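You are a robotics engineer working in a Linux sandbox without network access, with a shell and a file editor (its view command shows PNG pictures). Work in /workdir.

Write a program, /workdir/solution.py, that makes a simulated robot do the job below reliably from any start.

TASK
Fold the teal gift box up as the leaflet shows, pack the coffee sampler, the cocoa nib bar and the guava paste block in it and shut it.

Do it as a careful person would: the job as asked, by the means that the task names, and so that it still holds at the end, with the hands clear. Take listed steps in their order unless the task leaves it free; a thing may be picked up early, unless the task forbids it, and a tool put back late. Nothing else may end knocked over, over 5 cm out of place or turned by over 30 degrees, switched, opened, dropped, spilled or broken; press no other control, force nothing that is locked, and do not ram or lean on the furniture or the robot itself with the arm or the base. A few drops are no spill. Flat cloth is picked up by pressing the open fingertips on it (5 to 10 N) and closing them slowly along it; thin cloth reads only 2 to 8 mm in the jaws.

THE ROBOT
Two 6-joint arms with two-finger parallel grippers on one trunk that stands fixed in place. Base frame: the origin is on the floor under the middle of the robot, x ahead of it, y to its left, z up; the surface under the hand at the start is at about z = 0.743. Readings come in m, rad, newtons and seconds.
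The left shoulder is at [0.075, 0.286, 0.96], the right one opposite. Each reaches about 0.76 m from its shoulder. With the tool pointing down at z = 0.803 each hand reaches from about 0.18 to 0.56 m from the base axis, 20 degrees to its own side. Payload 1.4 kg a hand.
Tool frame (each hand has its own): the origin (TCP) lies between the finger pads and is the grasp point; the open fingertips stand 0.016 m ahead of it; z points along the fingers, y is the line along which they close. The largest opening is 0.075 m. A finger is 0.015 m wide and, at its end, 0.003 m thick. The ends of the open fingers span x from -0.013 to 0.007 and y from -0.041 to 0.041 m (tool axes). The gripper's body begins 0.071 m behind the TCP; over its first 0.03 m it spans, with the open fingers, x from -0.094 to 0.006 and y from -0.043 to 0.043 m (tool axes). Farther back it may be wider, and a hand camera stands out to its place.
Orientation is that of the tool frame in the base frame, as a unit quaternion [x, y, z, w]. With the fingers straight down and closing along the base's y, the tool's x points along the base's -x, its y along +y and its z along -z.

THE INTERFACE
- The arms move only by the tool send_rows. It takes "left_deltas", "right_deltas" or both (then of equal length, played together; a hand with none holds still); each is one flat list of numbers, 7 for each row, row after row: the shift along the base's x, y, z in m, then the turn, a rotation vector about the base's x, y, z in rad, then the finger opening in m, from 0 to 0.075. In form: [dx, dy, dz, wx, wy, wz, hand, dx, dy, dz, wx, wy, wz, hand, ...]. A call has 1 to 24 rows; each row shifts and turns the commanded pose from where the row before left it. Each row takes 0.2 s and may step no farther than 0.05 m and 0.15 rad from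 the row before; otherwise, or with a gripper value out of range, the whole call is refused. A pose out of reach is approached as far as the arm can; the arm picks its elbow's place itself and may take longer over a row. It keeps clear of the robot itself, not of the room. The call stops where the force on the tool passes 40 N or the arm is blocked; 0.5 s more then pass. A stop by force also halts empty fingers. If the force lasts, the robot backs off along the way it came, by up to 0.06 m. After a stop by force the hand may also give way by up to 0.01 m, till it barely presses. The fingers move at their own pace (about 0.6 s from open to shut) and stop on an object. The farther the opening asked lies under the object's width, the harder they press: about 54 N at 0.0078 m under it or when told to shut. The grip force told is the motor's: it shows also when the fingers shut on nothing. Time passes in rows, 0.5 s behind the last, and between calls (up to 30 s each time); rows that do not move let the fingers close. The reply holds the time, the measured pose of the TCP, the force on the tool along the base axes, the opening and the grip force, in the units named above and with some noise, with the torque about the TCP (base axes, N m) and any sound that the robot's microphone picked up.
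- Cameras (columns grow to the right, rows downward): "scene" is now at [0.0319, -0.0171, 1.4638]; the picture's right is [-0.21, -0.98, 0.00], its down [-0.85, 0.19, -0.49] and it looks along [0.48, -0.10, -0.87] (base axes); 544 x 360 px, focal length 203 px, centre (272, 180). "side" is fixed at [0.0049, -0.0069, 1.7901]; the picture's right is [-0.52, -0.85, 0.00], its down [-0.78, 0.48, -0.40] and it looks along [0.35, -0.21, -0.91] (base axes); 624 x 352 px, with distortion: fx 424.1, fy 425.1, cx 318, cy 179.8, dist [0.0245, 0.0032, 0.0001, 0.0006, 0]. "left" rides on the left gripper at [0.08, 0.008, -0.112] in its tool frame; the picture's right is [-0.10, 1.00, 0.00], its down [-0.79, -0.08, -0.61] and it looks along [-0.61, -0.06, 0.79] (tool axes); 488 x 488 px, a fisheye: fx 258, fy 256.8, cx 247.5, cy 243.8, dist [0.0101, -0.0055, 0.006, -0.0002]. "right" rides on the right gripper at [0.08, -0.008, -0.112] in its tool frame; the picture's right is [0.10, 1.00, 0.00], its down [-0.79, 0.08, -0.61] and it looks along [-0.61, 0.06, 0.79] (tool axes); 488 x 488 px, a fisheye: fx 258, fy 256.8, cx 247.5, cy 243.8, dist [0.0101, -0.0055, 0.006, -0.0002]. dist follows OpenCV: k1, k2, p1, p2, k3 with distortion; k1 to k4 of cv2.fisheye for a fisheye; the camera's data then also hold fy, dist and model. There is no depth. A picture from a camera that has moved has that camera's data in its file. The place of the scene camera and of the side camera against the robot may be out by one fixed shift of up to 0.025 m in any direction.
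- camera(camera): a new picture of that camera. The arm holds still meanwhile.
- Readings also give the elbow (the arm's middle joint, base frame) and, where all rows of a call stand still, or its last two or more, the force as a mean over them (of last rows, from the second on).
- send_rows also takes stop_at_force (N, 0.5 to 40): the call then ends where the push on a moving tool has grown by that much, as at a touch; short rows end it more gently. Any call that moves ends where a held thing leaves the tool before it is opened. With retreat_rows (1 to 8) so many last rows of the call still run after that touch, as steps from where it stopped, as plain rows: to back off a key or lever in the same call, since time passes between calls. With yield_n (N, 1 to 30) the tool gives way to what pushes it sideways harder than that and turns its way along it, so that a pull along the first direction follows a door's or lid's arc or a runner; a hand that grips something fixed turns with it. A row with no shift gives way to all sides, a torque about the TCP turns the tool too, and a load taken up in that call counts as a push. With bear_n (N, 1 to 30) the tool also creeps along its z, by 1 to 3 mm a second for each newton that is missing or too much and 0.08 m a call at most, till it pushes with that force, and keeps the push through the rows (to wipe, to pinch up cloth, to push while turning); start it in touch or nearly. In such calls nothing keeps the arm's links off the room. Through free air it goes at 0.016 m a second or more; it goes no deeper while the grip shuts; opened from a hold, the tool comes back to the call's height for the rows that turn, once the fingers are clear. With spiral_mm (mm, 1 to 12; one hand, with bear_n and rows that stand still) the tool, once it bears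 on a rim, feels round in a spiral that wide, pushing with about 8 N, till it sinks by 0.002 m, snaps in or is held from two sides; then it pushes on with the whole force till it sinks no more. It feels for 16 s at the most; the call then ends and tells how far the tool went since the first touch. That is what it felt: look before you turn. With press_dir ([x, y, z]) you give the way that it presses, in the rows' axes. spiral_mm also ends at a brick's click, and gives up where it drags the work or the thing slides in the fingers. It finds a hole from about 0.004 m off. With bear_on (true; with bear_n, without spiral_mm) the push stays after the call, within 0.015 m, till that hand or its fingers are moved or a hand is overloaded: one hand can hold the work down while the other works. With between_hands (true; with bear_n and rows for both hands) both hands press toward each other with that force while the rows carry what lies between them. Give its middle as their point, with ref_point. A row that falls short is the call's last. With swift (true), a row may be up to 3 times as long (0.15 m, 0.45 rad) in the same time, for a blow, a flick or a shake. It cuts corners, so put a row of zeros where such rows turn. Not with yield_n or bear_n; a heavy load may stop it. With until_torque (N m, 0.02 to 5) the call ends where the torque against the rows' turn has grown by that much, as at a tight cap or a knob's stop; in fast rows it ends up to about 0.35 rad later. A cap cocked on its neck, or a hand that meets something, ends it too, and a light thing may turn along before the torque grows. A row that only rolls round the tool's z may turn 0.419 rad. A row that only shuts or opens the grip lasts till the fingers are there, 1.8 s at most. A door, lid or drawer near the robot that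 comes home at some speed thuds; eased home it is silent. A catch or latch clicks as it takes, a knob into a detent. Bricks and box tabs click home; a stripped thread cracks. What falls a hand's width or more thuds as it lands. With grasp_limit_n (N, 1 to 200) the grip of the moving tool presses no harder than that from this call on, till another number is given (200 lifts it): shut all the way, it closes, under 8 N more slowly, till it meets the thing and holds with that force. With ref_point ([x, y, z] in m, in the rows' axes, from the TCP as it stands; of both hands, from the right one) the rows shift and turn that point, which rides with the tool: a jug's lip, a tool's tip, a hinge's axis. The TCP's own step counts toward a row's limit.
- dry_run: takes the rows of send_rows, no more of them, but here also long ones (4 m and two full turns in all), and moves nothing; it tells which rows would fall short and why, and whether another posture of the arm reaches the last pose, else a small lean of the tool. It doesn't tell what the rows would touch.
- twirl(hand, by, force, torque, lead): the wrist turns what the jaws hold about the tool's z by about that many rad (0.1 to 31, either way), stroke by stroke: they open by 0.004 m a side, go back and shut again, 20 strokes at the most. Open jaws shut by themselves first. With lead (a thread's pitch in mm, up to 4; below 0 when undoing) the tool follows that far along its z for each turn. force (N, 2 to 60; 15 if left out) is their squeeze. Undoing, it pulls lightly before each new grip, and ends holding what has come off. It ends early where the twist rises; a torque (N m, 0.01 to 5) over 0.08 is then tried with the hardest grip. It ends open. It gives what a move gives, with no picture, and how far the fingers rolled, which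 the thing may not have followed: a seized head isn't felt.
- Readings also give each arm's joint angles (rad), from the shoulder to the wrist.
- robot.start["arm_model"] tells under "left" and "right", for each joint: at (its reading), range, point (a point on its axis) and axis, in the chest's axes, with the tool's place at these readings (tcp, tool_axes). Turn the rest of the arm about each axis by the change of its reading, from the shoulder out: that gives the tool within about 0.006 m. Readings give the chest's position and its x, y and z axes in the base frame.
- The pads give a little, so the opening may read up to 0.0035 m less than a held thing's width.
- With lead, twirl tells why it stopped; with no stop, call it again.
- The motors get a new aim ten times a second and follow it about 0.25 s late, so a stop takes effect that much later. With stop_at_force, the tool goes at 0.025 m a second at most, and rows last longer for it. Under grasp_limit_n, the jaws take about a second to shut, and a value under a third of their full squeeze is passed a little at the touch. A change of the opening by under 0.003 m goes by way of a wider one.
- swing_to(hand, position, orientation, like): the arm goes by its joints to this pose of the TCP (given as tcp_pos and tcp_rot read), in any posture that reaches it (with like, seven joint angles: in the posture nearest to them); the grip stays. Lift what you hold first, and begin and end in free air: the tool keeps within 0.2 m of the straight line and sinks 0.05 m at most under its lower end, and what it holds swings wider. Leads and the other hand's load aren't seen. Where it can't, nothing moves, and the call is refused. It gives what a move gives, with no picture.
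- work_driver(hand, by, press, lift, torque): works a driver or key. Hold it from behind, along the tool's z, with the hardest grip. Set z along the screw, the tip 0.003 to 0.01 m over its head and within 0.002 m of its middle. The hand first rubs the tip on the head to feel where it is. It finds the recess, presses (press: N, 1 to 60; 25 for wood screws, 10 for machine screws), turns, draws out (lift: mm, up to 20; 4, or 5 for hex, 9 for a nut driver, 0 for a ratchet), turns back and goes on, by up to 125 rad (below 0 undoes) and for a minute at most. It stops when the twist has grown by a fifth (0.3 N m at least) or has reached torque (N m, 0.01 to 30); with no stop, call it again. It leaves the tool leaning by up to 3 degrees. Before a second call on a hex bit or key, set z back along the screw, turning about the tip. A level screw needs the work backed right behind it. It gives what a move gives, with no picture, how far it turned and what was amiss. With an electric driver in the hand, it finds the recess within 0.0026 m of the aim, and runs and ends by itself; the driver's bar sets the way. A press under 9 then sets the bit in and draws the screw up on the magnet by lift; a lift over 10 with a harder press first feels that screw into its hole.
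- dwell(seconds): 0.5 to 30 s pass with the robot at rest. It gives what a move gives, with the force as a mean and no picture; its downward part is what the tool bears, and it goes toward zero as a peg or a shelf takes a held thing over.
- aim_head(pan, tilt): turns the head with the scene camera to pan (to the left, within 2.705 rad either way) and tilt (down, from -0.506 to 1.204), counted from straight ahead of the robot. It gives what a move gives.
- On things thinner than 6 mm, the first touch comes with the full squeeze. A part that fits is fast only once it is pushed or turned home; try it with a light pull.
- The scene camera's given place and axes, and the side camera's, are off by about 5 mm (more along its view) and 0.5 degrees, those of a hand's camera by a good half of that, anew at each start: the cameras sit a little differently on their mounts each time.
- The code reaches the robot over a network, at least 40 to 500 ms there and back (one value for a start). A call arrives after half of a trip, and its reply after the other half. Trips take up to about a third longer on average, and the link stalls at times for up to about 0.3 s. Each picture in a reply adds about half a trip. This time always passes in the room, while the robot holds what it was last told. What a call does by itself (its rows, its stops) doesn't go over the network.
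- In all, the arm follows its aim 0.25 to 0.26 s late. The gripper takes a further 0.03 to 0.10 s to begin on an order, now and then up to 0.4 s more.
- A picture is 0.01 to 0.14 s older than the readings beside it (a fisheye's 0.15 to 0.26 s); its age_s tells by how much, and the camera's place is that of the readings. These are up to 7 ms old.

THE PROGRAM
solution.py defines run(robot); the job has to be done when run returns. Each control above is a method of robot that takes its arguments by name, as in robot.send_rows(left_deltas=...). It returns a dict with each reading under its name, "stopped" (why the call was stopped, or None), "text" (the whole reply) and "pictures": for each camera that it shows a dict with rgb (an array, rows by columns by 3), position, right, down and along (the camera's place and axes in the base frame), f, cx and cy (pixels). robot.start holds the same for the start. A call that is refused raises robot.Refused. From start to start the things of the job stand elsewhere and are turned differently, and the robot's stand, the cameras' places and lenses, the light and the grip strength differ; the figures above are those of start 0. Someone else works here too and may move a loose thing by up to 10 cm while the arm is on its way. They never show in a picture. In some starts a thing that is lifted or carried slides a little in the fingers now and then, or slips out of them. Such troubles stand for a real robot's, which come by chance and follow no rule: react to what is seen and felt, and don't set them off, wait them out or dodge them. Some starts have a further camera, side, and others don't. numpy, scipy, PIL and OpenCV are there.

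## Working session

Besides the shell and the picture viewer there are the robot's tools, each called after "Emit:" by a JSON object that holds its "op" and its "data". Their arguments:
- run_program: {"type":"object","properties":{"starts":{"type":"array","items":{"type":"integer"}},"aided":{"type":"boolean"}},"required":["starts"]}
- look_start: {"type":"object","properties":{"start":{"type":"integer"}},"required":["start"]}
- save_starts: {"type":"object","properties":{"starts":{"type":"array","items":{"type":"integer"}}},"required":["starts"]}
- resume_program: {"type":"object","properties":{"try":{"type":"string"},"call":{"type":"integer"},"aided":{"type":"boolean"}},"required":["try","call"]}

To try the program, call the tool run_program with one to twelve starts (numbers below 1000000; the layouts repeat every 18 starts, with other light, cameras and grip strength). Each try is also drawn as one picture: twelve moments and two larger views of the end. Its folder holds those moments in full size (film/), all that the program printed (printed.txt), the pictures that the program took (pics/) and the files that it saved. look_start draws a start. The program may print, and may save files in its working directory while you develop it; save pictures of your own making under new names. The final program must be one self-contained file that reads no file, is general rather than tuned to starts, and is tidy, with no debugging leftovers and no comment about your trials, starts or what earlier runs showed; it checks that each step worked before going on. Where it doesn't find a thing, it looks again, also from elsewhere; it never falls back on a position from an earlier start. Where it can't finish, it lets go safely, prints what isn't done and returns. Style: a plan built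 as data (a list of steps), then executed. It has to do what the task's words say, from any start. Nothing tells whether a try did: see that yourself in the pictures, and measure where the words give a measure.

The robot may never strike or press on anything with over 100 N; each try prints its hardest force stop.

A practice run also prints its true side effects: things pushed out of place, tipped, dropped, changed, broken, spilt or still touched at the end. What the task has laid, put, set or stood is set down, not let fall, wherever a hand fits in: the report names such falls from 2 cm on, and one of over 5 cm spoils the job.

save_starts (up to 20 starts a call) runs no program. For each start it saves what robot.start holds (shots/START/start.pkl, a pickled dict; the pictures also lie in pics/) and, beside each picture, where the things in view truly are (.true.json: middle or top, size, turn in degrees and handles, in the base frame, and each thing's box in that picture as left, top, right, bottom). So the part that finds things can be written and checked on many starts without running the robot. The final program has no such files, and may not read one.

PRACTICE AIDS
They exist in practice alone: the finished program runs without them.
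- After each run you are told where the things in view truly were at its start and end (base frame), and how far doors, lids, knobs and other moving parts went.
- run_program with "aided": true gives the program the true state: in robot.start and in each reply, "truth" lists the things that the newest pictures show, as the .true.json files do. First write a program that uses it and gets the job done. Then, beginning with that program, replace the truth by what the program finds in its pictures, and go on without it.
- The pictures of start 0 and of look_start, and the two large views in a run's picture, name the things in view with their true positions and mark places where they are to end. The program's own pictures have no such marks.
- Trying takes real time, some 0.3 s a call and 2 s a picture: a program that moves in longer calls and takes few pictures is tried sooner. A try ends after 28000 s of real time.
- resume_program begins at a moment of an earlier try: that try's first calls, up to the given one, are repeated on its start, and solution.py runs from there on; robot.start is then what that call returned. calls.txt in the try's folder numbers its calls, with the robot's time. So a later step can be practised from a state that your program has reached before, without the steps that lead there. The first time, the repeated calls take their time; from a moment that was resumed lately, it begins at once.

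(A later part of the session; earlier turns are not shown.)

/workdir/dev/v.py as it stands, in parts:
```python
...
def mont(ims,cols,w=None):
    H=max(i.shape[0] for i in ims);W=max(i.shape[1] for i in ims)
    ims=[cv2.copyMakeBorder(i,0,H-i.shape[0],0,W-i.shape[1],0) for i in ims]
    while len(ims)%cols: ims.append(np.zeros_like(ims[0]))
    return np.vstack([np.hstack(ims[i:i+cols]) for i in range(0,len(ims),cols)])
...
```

```bash
cd /workdir/dev; cat flat.py; cat cam.py; cat rect.py; cat mk.sh lg.sh v.py stub.py
```

```text
from rect import *
from scipy.spatial.transform import Rotation as Rot
from scipy.ndimage import map_coordinates as mc
np.set_printoptions(precision=2,suppress=True,linewidth=200)
rv=lambda w:Rot.from_rotvec(w).as_matrix()
HALF=[(0,-115.5),(7,-118.5),(10,-125.3),(94,-125.3),(94,-124),(126,-122),(150,-107.5),(150,-67),(147,-64),(147,-62.5),(162,-62.5),(162,-58.7),(230,-56),(230,56),(162,58.7),(162,62.5),(147,62.5),(147,64),(150,67),(150,107.5),(126,122),(94,124),(90,128.5),(99,131.5),(110,137.5),(120,147),(128,157),(141,179),(141,219),(86.5,238.5),(86.5,245),(81,246),(81,286),(78.5,295),(72,301.5),(63,304),(0,304)]
def samples(H,step=4):
    poly=np.array(H+[(-x,y) for x,y in H[::-1][1:-1]],float); P=[];N=[]
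    for a,b in zip(poly,np.roll(poly,-1,0)):
        L=np.linalg.norm(b-a)
        if L<6: continue
        n=max(1,int(L/step)); d=(b-a)/L
        for k in range(n): P.append(a+(b-a)*(k+.5)/n); N.append([d[1],-d[0]])
    return np.c_[P,np.full(len(P),3)]/1e3,np.c_[N,np.zeros(len(N))]
def score(rgb):
    f=cv2.GaussianBlur(rgb.astype(np.float32),(0,0),0.7); return (np.minimum(f[...,1],f[...,2])-f[...,0])/(f.sum(-1)+30)
def fit(c,B,o,P,N,R=None,t=None,ranges=(25,15,8,5,3,3),sig=(0.02,0.08)):
    S=score(c['rgb']); R0,t0=Rc(c),np.array(c['position']); R=R0 if R is None else R; t=t0 if t is None else t
    Pw=P@B.T+o; Nw=N@B.T
    for rg in ranges:
        uv=proj(c,Pw,R,t); T=proj(c,Pw+1e-3*np.cross([0,0,1],Nw),R,t)-uv; n=np.c_[T[:,1],-T[:,0]]; n/=np.linalg.norm(n,axis=1)[:,None]
        n*=np.sign(((proj(c,Pw+1e-3*Nw,R,t)-uv)*n).sum(1))[:,None]
        d=np.arange(-rg-3,rg+3.01,0.5); Q=uv[:,None]+d[None,:,None]*n[:,None]
        v=mc(S,[Q[...,1],Q[...,0]],order=1,cval=0)
        ins,out=v[:,:-12],v[:,12:]; g=np.where((ins>0.07)&(out<-0.05),v[:,4:-8]-v[:,8:-4],0); k=g.argmax(1); ok=(g.max(1)>0.06)&((Pw-t)@R[:,2]>0.02)
        i=np.arange(len(k)); lo,hi=v[i,k+12],v[i,k]; win=v[i[:,None],k[:,None]+np.arange(13)]
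        e=d[k]+np.clip((win-lo[:,None])/(hi-lo+1e-6)[:,None],0,1)[:,1:].sum(1)*0.5+0.25
        J=np.stack([((proj(c,Pw,rv(w[3:])@R,t+w[:3])-uv)*n).sum(1)/1e-4 for w in np.eye(6)*1e-4],1)[ok]; e=e[ok]
        x=np.zeros(6); pr=np.repeat(1/np.array(sig)**2,3); x0=np.r_[t-t0,Rot.from_matrix(R@R0.T).as_rotvec()]
        for it in range(6):
            w=1/(1+((e-J@x)/max(rg/4,0.6))**2)**2; x=np.linalg.solve(J.T@(J*w[:,None])+np.diag(pr),J.T@(w*e)-pr*x0)
        t=t+x[:3]; R=rv(x[3:])@R
    r=e-J@x
    return R,t,ok.sum(),np.median(np.abs(r)),(np.abs(r)<1).mean(),np.linalg.inv(J.T@(J*w[:,None])+np.diag(pr))
if __name__=='__main__':
    P,N=samples(HALF); acc=0;W=0; X=(-10,245);Y=(-135,315); res=0.35
    U,V=np.meshgrid(np.arange(X[0],X[1],res),np.arange(Y[1],Y[0],-res))
    for run in('018_start9','018_start4'):
        for n in range(2,24):
            r,c=shot(run,n); B,o=boxpose(r); R,t,k,m,fr,_=fit(c,B,o,P,N,ranges=(35,25,15,8,5,3,3))
            print(run,n,k,round(m,2),round(fr,2),(t-c['position'])*1e3,np.degrees(Rot.from_matrix(R@Rc(c).T).as_rotvec()))
            for s in(1,-1):
                Pw=np.stack([s*U,V,U*0+3],-1)/1e3@B.T+o; uv=proj(c,Pw,R,t).astype(np.float32); v=cv2.remap(score(c['rgb']),uv[...,0],uv[...,1],cv2.INTER_LINEAR)
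                g=cv2.remap(c['rgb'],uv[...,0],uv[...,1],cv2.INTER_LINEAR).astype(float)
                ok=cv2.erode((cv2.dilate((np.abs(v)>0.09).astype(np.uint8),np.ones((15,15)))),np.ones((35,35)))
                dist=np.linalg.norm(Pw-t,axis=-1); w=ok*((t[2]-0.746)/dist**2)**6*(fr>0.5); acc=acc+g*w[...,None]; W=W+w
    im=(acc/(W[...,None]+1e-9)).astype(np.uint8)
    for a in range(0,X[1],10):
        x=int((a-X[0])/res); im[:,x]=im[:,x]*0.8+(50 if a%50==0 else 20); a%20 or cv2.putText(im,str(a),(x,10),0,0.35,(255,255,0))
    for a in range(-130,Y[1],10):
        y=int((Y[1]-a)/res); im[y]=im[y]*0.8+(50 if a%50==0 else 20); a%20 or cv2.putText(im,str(a),(0,y),0,0.35,(255,255,0))
    for x,y in HALF: cv2.circle(im,(int((x-X[0])/res),int((Y[1]-y)/res)),2,(255,0,0),-1)
    cv2.imwrite('../pics/a.png',im[...,::-1])
import numpy as np, cv2, json
def load(path):
    d=json.load(open(path+'.json')); d['rgb']=cv2.imread(path+'.png')[...,::-1].copy(); return d
def Rc(c): return np.array([c['right'],c['down'],c['along']],float).T
def proj(c,P,R=None,t=None):
    R=Rc(c) if R is None else R; t=np.array(c['position']) if t is None else t
    q=(np.asarray(P,float)-t)@R
    f=c['f']; fy=c.get('fy',f); m=c.get('model')
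    if m=='fisheye':
        r=np.hypot(q[...,0],q[...,1])+1e-12; th=np.arctan2(r,q[...,2]); k=c['dist']; t2=th*th
        s=th*(1+t2*(k[0]+t2*(k[1]+t2*(k[2]+t2*k[3]))))/r
        x,y=q[...,0]*s,q[...,1]*s
    else:
        x,y=q[...,0]/q[...,2],q[...,1]/q[...,2]
        if m=='radial':
            k1,k2,p1,p2,k3=c['dist']; r2=x*x+y*y; s=1+r2*(k1+r2*(k2+r2*k3))
            x,y=x*s+2*p1*x*y+p2*(r2+2*x*x),y*s+p1*(r2+2*y*y)+2*p2*x*y
    return np.stack([f*x+c['cx'],fy*y+c['cy']],-1)
def top(c,x0,x1,y0,y1,z,res=0.002):
    xs=np.arange(x1,x0,-res); ys=np.arange(y1,y0,-res)
    X,Y=np.meshgrid(xs,ys,indexing='ij'); uv=proj(c,np.stack([X,Y,X*0+z],-1)).astype(np.float32)
    return cv2.remap(c['rgb'],uv[...,0],uv[...,1],cv2.INTER_CUBIC)
from cam import *
import pickle,glob,sys
def rz(a): a=np.radians(a); return np.array([[np.cos(a),-np.sin(a),0],[np.sin(a),np.cos(a),0],[0,0,1]])
def shot(run,n):
    r=pickle.load(open(glob.glob(f'/workdir/runs/{run}/shot{n:03d}*')[0],'rb')); return r,list(r['pictures'].values())[0]
def boxpose(r):
    t=[t for t in r['truth'] if t['name']=='teal gift box'][0]; return rz(t['yaw']),np.array(t['centre'][:2]+[0.743])
def rect(c,B,o,X,Y,res=0.4,R=None,t=None,z=3):
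    U,V=np.meshgrid(np.arange(X[0],X[1],res),np.arange(Y[1],Y[0],-res)); P=np.stack([U,V,U*0+z],-1)/1e3@B.T+o
    uv=proj(c,P,R,t).astype(np.float32); im=cv2.remap(c['rgb'],uv[...,0],uv[...,1],cv2.INTER_CUBIC)
    for a in range(int(np.ceil(X[0]/20))*20,X[1],20):
        x=int((a-X[0])/res); im[:,x]=im[:,x]*0.7+60; cv2.putText(im,str(a),(x,10),0,0.35,(255,255,0))
    for a in range(int(np.ceil(Y[0]/20))*20+20,Y[1],20):
        y=int((Y[1]-a)/res); im[y]=im[y]*0.7+60; cv2.putText(im,str(a),(0,y),0,0.35,(255,255,0))
    return im
if __name__=='__main__':
    out=[]
    for n in (13,14,15):
        r,c=shot('018_start9',n); B,o=boxpose(r); out.append(rect(c,B,o,(-20,260),(-140,320),0.5))
    cv2.imwrite('../pics/a.png',np.hstack(out)[...,::-1])
#!/bin/bash
cd /workdir/dev; cat "$@" > ../solution.py; python3 -m py_compile ../solution.py
#!/bin/bash
d=$(ls -d /workdir/runs/* | tail -1); cut -c1-${1:-220} $d/log.txt
import sys,glob,pickle,cv2,numpy as np
def lastrun(): return sorted(glob.glob('/workdir/runs/*'),key=lambda p:int(p.split('/')[-1].split('_')[0]))[-1]
def mont(ims,cols,w=None):
    H=max(i.shape[0] for i in ims);W=max(i.shape[1] for i in ims)
    ims=[cv2.copyMakeBorder(i,0,H-i.shape[0],0,W-i.shape[1],0) for i in ims]
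    while len(ims)%cols: ims.append(np.zeros_like(ims[0]))
    return np.vstack([np.hstack(ims[i:i+cols]) for i in range(0,len(ims),cols)])
if __name__=='__main__':
    d=lastrun() if sys.argv[1]=='-' else glob.glob('/workdir/runs/'+sys.argv[1]+'*')[0]
    fs=sorted(glob.glob(d+'/shot*.pkl')); cols=int(sys.argv[2]); sc=float(sys.argv[3])
    sel=sys.argv[4:]
    if sel:
        out=[]
        for a in sel:
            if a[0].isdigit():
                lo,hi=(a.split('-')+[a])[:2]; out+=[f for f in fs if int(lo)<=int(f.split('shot')[-1][:3])<=int(hi)]
            else: out+=[f for f in fs if a in f.split('/')[-1]]
        fs=out
    ims=[]
    for f in fs:
        r=pickle.load(open(f,'rb')); n,c=list(r['pictures'].items())[0]; im=c['rgb']
        if n in('left','right'): im=im[:400]
        im=(255*(im/255.)**0.8).astype(np.uint8)
        k=sc*488/im.shape[1]
        im=cv2.resize(im,None,fx=k,fy=k,interpolation=cv2.INTER_CUBIC if k>1 else cv2.INTER_AREA)
        cv2.putText(im,f.split('/')[-1][4:-4],(3,14),0,0.5,(255,255,0),1); ims.append(im)
    cv2.imwrite('/workdir/pics/a.png',mont(ims,cols)[...,::-1])
import sys,pickle,json,glob,os,runpy,numpy as np
from scipy.spatial.transform import Rotation as Rot
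s=int(sys.argv[1]); st=pickle.load(open(f'/workdir/shots/{s}/start.pkl','rb'))
th={}
for f in glob.glob(f'/workdir/shots/{s}/pics/*.true.json'):
    for t in json.load(open(f))['things']: th.setdefault(t['name'],t)
st['truth']=list(th.values())
class R:
    Refused=RuntimeError
    start=st
    def __init__(s): s.r=dict(st); s.r['text']=''
    def send_rows(s,**k):
        s.r=dict(s.r)
        for h in('left','right'):
            if h+'_deltas' in k:
                D=np.reshape(k[h+'_deltas'],(-1,7)); p=np.array(s.r[h+'_tcp_pos']); q=Rot.from_quat(s.r[h+'_tcp_rot'])
                assert len(D)<=24
                for d in D:
                    assert np.linalg.norm(d[:3])<=.05 and np.linalg.norm(d[3:6])<=.15,d
                    p=p+d[:3]; q=Rot.from_rotvec(d[3:6])*q
                s.r[h+'_tcp_pos']=list(p); s.r[h+'_tcp_rot']=list(q.as_quat()); s.r['time']+=.2*len(D)+.7
        return s.r
    def camera(s,camera): return {'pictures':{camera:st['pictures'][camera]}}
    def dwell(s,seconds): return s.r
    def aim_head(s,**k): return s.r
    def dry_run(s,**k): return {'text':''}
os.makedirs('/tmp/stub',exist_ok=True); os.chdir('/tmp/stub'); r=R()
runpy.run_path(sys.argv[2] if len(sys.argv)>2 else '/workdir/solution.py')['run'](r); print('ok',r.r['time'])
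```

```bash
cd /workdir/dev; cat e10.py; cat e12.py; cat calib.py; ls ../start0/pics ../shots/0 ../shots/0/pics; cat ../shots/0/pics/*scene*.true.json | head -c 3500
```

```text
def run(robot):
    b=Bot(robot); b.frame(); W=b.W
    L=lambda *a,**k:W('left',*a,**k); Rr=lambda *a,**k:W('right',*a,**k)
    H=dict(lean=30,roll=90,g=60); S=dict(lean=40,g=60,f=1,fwd=-4)
    def rep(t,f=1): b.angles(f"{t} {b.at('right',f)}")
    b.move(right=[Rr(170,-90,60,**S)])
    b.move(left=[L(45,-20,50,**H)]); b.move(left=[L(45,-20,3,**H),L(45,-20,3,F=(0,0,-22),**H)],step=0.015)
    Y=-85; pre=17
    b.move(right=[Rr(157,Y,22,**S),Rr(157,Y,2,**S)],step=0.008); b.cam('right','a'); z=b.at('right',1)[2]
    b.move(right=[Rr(157,Y,z,F=(0,0,-9),**S),Rr(150,Y,z,F=(-pre,0,-12),**S)]+[Rr(150,Y,z,F=(-pre,0,f),**S) for f in np.arange(-10,0.1,2.)],left=[L(45,-20,3,F=(-6,0,-22),**H)]); rep('pre')
    arc=lambda A:[Rr(95+55*np.cos(a),Y,z+55*np.sin(a),F=(-pre*np.cos(a)-2*np.sin(a),0,-pre*np.sin(a)+2*np.cos(a)),**S) for a in np.radians(A)]
    for A in([3,6,10],[15,20,25],[32,40],[48,56]): b.move(right=arc(A)); rep('arc')
    b.cam('right','b')
    b.move(right=[Rr(128,Y,z+45,**S),Rr(165,Y,45,**S)],left=[L(45,-20,3,F=(0,0,-22),**H)]); rep('rest')
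    if b.truth()['right front ear']['now']<15: return
    b.frame(); S['lean']=50
    b.move(right=[Rr(165,Y-10,z+4,**S)])
    b.move(right=[Rr(110,Y-10,z+4,**S)],step=0.012); rep('in'); b.cam('right','c')
    for X,y,Z in((97,Y-10,16),(85,Y-10,25),(80,Y-5,38)):
        b.move(right=[Rr(X,y,Z,F=(-2,0,4),**S)],step=0.008); rep('lift')
    b.cam('right','d')
    b.move(right=[Rr(80,-75,42,F=(0,4,2),**S)],step=0.008); rep('lift')
    b.move(right=[Rr(80,-125,45,**S)]); rep('rest'); b.cam('right','e')
    Q=dict(lean=35,roll=60,g=0)
    b.move(right=[Rr(70,-130,45,**Q),Rr(70,-125,25,**Q)]); rep('behind',0)
    for y,Z in((-90,30),(-62,42)):
        b.move(right=[Rr(70,y,Z,F=(0,4,0),**Q)],step=0.012); rep('push',0)
    b.move(right=[Rr(70,-120,40,**Q)]); rep('rest',0)
    b.move(right=[Rr(70,-62,42,F=(0,4,0),**Q)],step=0.015); rep('push',0); b.r=robot.dwell(seconds=10); rep('10s',0)
    b.move(right=[Rr(70,-120,40,**Q)]); rep('rest',0); b.frame()
    H['g']=40
    b.move(left=[L(45,-20,3,**H),L(45,-20,30,**H),L(45,35,30,**H),L(45,35,3,**H),L(45,35,3,F=(0,0,-20),**H)],step=0.02)
    b.move(right=[Rr(70,-62,42,F=(0,4,0),**Q)],step=0.015)
    for y,Z,F in((-35,40,(0,4,-4)),(-22,25,(0,3,-6)),(-15,12,(0,0,-8)),(-15,6,(0,0,-12))):
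        b.move(right=[Rr(70,y,Z,F=F,**Q)],step=0.012); rep('push',0)
    b.cam('right','f')
    b.move(right=[Rr(70,-40,55,**Q),Rr(70,-110,70,**Q)]); rep('rest',0); b.cam('right','g')
    b.r=robot.dwell(seconds=5); rep('5s',0)
def run(robot):
    b=Bot(robot); b.frame(); W=b.W
    park={'left':W('left',230,-30,200,lean=10,g=75),'right':W('right',230,-30,200,lean=10,g=75)}
    b.move(left=[park['left']],right=[park['right']],step=0.045); b.cam('scene','p')
    for h in HANDS:
        for X,Y,Z,k in ((150,-40,130,dict(lean=0)),(130,90,60,dict(lean=10,fwd=10)),(60,200,70,dict(lean=15,fwd=35)),(0,60,150,dict(lean=20,fwd=25,roll=30)),
                (40,-95,50,dict(lean=0,roll=90)),(40,-95,50,dict(lean=35,roll=90)),(170,0,40,dict(lean=45)),(190,0,30,dict(lean=-30)),(190,0,30,dict(lean=0)),(90,90,30,dict(lean=10,roll=90)),(0,0,90,dict(lean=30,roll=90,fwd=25))):
            try: b.move(**{h:[W(h,X,Y,Z,g=75,**k)]},step=0.045); b.cam(h,'c')
            except RuntimeError as e: print(X,Y,Z,k,e)
        b.move(**{h:[park[h]]},step=0.045)
from flat import *
import builtins
from scipy.optimize import least_squares
ns={}; exec(open('lib2.py').read(),ns); fk,ik,lg=ns['fk'],ns['ik'],ns['lg']
np.set_printoptions(precision=2,suppress=True,linewidth=200)
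P,N=samples(HALF)
def grav(h,q):
    p,R,O,A=fk(h,q,True); pts=[(O[1]+O[2])/2,O[2],(O[2]+O[3])/2,O[3],O[4],p-R@[0.03,0,0.11]]; m=[1,0.4,0.7,0.4,0.4,0.7]; first=[1,1,2,2,3,5]
    return np.array([sum(np.cross(pts[i]-O[j],[0,0,-9.81*m[i]])@A[j] for i in range(6) if first[i]>=j) for j in range(6)])
for run in('018_start9','018_start4'):
    D=[]
    for n in range(2,24):
        r,c=shot(run,n); B,o=boxpose(r); R,t,k,m,fr,C=fit(c,B,o,P,N,ranges=(35,25,15,8,5,3,3)); h='left' if n<13 else 'right'
        p0=np.array(r[h+'_tcp_pos']); R0=Rot.from_quat(r[h+'_tcp_rot']).as_matrix(); q=ik(h,p0,R0)[0]
        D.append((h,q,R0.T@(np.array(c['position'])-p0),R0.T@Rc(c),t,R,o,grav(h,q),m,fr))
    print(run,np.mean([d[-2] for d in D]),np.mean([d[-1] for d in D]),D[0][2]*1e3,D[3][2]*1e3,D[15][2]*1e3)
    for name,sig in(('joints',[30]*6+[2.5]*3+[5]*3+[1e-3]*6+[1e-3]*6),('+base',[30]*6+[2.5]*3+[5]*3+[1e-3]*6+[3]*3+[10]*3),('+sag',[30]*6+[2.5]*3+[5]*3+[5]*6+[1e-3]*6)):
        sig=np.array(sig)
        def res(x,show=False):
            out=[]
            for h,q,tc,Rcam,t,R,o,g,_,_ in D:
                y=(x[3:27] if h=='left' else x[27:])*sig*1e-3
                p1,R1=fk(h,q+y[:6]+y[12:18]*g); p1=rv(y[21:])@(p1-[0.06,0,0.96])+[0.06,0,0.96]+y[18:21]; R1=rv(y[21:])@R1
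                Rb=rv([0,0,x[2]*0.005]); tt=Rb@(t-o)+o+[x[0]*5e-4,x[1]*5e-4,0]; Rt=Rb@R@(rv(y[9:12])@Rcam).T; pt=tt-Rt@(tc+y[6:9])
                out.append(np.r_[(pt-p1)*1e3,np.degrees(lg(Rt@R1.T))*3])
            return np.array(out) if show else np.r_[np.ravel(out),x]
        s=least_squares(res,np.zeros(51)); e=res(s.x,True)
        print(name,'rms',e[:,:3].std(0),e[:,3:].std(0)/3,'max',np.abs(e[:,:3]).max(0))
        for y in(s.x[3:27],s.x[27:]): print('   ',(y*sig).round(0))
../shots/0:
pics
start.pkl

../shots/0/pics:
000_left.json
000_left.png
000_left.true.json
000_right.json
000_right.png
000_right.true.json
000_scene.json
000_scene.png
000_scene.true.json
000_side.json
000_side.png
000_side.true.json

../start0/pics:
000_left.json
000_left.png
000_right.json
000_right.png
000_scene.json
000_scene.png
000_side.json
000_side.png
{"time_s": 0.0, "things": [{"name": "teal gift box", "centre": [0.292, -0.061, 0.744], "size": [0.196, 0.123, 0.003], "yaw": -117.0, "tilt": 0, "foot_top_z": [0.743, 0.746], "box": [232, 194, 292, 238]}, {"name": "coffee sampler", "centre": [0.227, 0.172, 0.753], "size": [0.046, 0.085, 0.02], "yaw": 57.0, "tilt": 0, "foot_top_z": [0.743, 0.763], "box": [186, 231, 212, 259]}, {"name": "teal gift box inside", "top": [0.295, -0.063, 0.746], "size": [0.152, 0.096], "yaw": -117.0}, {"name": "cocoa nib bar", "centre": [0.474, 0.234, 0.751], "size": [0.04, 0.088, 0.016], "yaw": -112.0, "tilt": 0, "foot_top_z": [0.743, 0.759]}, {"name": "guava paste block", "centre": [0.447, -0.566, 0.751], "size": [0.042, 0.07, 0.017], "yaw": -110.0, "tilt": 0, "foot_top_z": [0.743, 0.76], "box": [364, 150, 376, 166]}, {"name": "teal gift box right back ear", "centre": [0.318, -0.212, 0.744], "handles": [[0.305, -0.23, 0.744]], "moves": "turns", "axis": [-0.89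, 0.46, 0.0], "pivot": [0.333, -0.189, 0.744], "now": 0.0, "shut_open": [90.0, 0.0], "box": [291, 192, 308, 209]}, {"name": "teal gift box right lid wing", "centre": [0.408, -0.245, 0.744], "handles": [[0.408, -0.272, 0.744]], "moves": "turns", "axis": [-0.89, 0.46, 0.0], "pivot": [0.417, -0.223, 0.744], "now": 0.0, "shut_open": [90.0, 0.0], "box": [293, 169, 310, 191]}, {"name": "teal gift box right outer wall", "centre": [0.232, -0.177, 0.744], "moves": "turns", "axis": [-0.89, 0.46, 0.0], "pivot": [0.247, -0.148, 0.744], "now": 0.0, "shut_open": [90.0, 0.0], "box": [285, 206, 309, 239]}, {"name": "teal gift box right wall top", "centre": [0.216, -0.209, 0.744], "moves": "turns", "axis": [-0.89, 0.46, 0.0], "pivot": [0.217, -0.206, 0.744], "now": 0.0, "shut_open": [90.0, 0.0], "box": [304, 211, 310, 235]}, {"name": "teal gift box back wall", "centre": [0.376, -0.104, 0.744], "moves": "turns", "axis": [-0.46, -0.89, 0.0], "pivot": [0.346, -0.089, 0.744], "now": -0.0, "shut_open": [90.0, 0.0], "box": [244, 180, 295, 206]}, {"name": "teal gift box right inner wall", "centre": [0.2, -0.241, 0.744], "handles": [[0.189, -0.262, 0.744]], "moves": "turns", "axis": [-0.89, 0.46, 0.0], "pivot": [0.214, -0.212, 0.744], "now": 0.0, "shut_open": [90.0, 0.0], "box": [306, 211, 327, 234]}, {"name": "teal gift box lid", "centre": [0.458, -0.146, 0.744], "moves": "turns", "axis": [-0.46, -0.89, 0.0], "pivot": [0.404, -0.119, 0.744], "now": -0.0, "shut_open": [90.0, 0.0], "box": [251, 158, 296, 191]}, {"name": "teal gift box left front ear", "centre": [0.265, 0.09, 0.744], "handles": [[0.279, 0.108, 0.744]], "moves": "turns", "axis": [0.89, -0.46, 0.0], "pivot": [0.251, 0.067, 0.744], "now": -0.0, "shut_open": [90.0, 0.0], "box": [214, 221, 233, 241]}, {"name": "teal gift box left outer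 wall", "centre": [0.352, 0.056, 0.744], "moves": "turns", "axis": [0.89, -0.46, 0.0], "pivot": [0.337, 0.027, 0.744], "now": 0.0, "shut_open": [90.0, 0.0], "box": [215, 191, 243, 224]}, {"name": "teal gift box right front ear", "centre": [0.153, -0.128, 0.744], "handles": [[0.147, -0.149, 0.744]], "moves": "turns", "axis": [-0.89, 0.46, 0.0], "pivot": [0.164, -0.102, 0.744], "now": -0.0, "shut_open": [90.0, 0.0]}, {"name": "teal gift box front wall", "centre": [0.208, -0.018, 0.744], "moves": "turns", "axis": [0.46, 0.89, 0.0], "pivot": [0.237, -0.033, 0.744], "now": 0.0, "shut_open": [90.0, 0.0], "box": [227, 224, 284, 247]}]}
```

Emit:
{"op": "look_start", "data": {"start": 4}}

```text
time: 0.0
left_tcp_pos: [0.3264, 0.5234, 0.9559]
left_tcp_rot: [-0.003, 1.0, 0.009, 0.001]
left_force: [-0.4, -0.3, 0.3]
left_torque: [0.02, 0.0, 0.01]
left_grip_width: 0.075
left_grip_force: 0.1
left_joint angles: [-0.618, 0.419, 0.0, 1.412, 1.299, 1.585, -0.613]
left_elbow: [0.1663, 0.3772, 1.2027]
right_tcp_pos: [0.3051, -0.1378, 1.0165]
right_tcp_rot: [-0.002, 1.0, -0.002, 0.003]
right_force: [0.0, -0.8, -0.2]
right_torque: [-0.02, -0.01, 0.01]
right_grip_width: 0.0752
right_grip_force: 0.0
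right_joint angles: [0.515, 0.237, 0.0, 1.414, 1.489, 1.576, 0.511]
right_elbow: [0.13, -0.2603, 1.2138]
chest position: [0.0001, 0.0, 0.9602]
chest axes: [[1.0, 0.0, 0.0], [0.0, 1.0, 0.0], [0.0, 0.0, 1.0]]
head pan, tilt: [-0.016, 1.065]
pictures: runs/019_start4/pics/000_scene.png, runs/019_start4/pics/000_right.png, runs/019_start4/pics/000_left.png, runs/019_start4/pics/000_side.png
```

View /workdir/runs/019_start4/pics/000_scene.png

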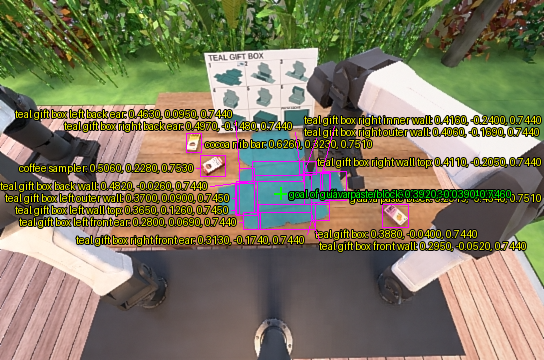

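View /workdir/runs/019_start4/pics/000_right.png

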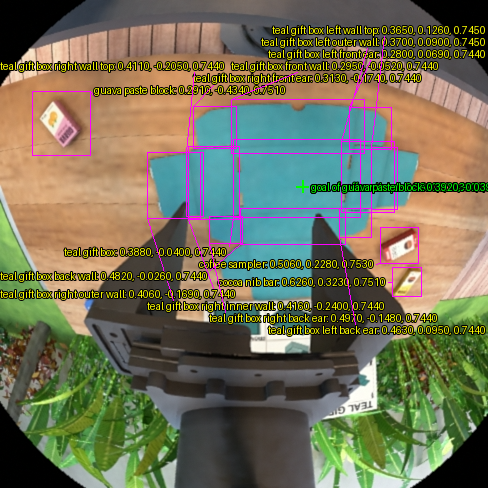

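```bash
cd /workdir/dev; python3 -c "
from v import *
ims=[cv2.imread(f'/workdir/shots/{s}/pics/000_scene.png')[20:290,100:440] for s in range(18)]
for s,i in enumerate(ims): ims[s]=cv2.putText(i.copy(),str(s),(3,18),0,0.7,(0,255,255),2)
cv2.imwrite('../pics/a.png',mont(ims,5))"
```

```text
(no output)
```

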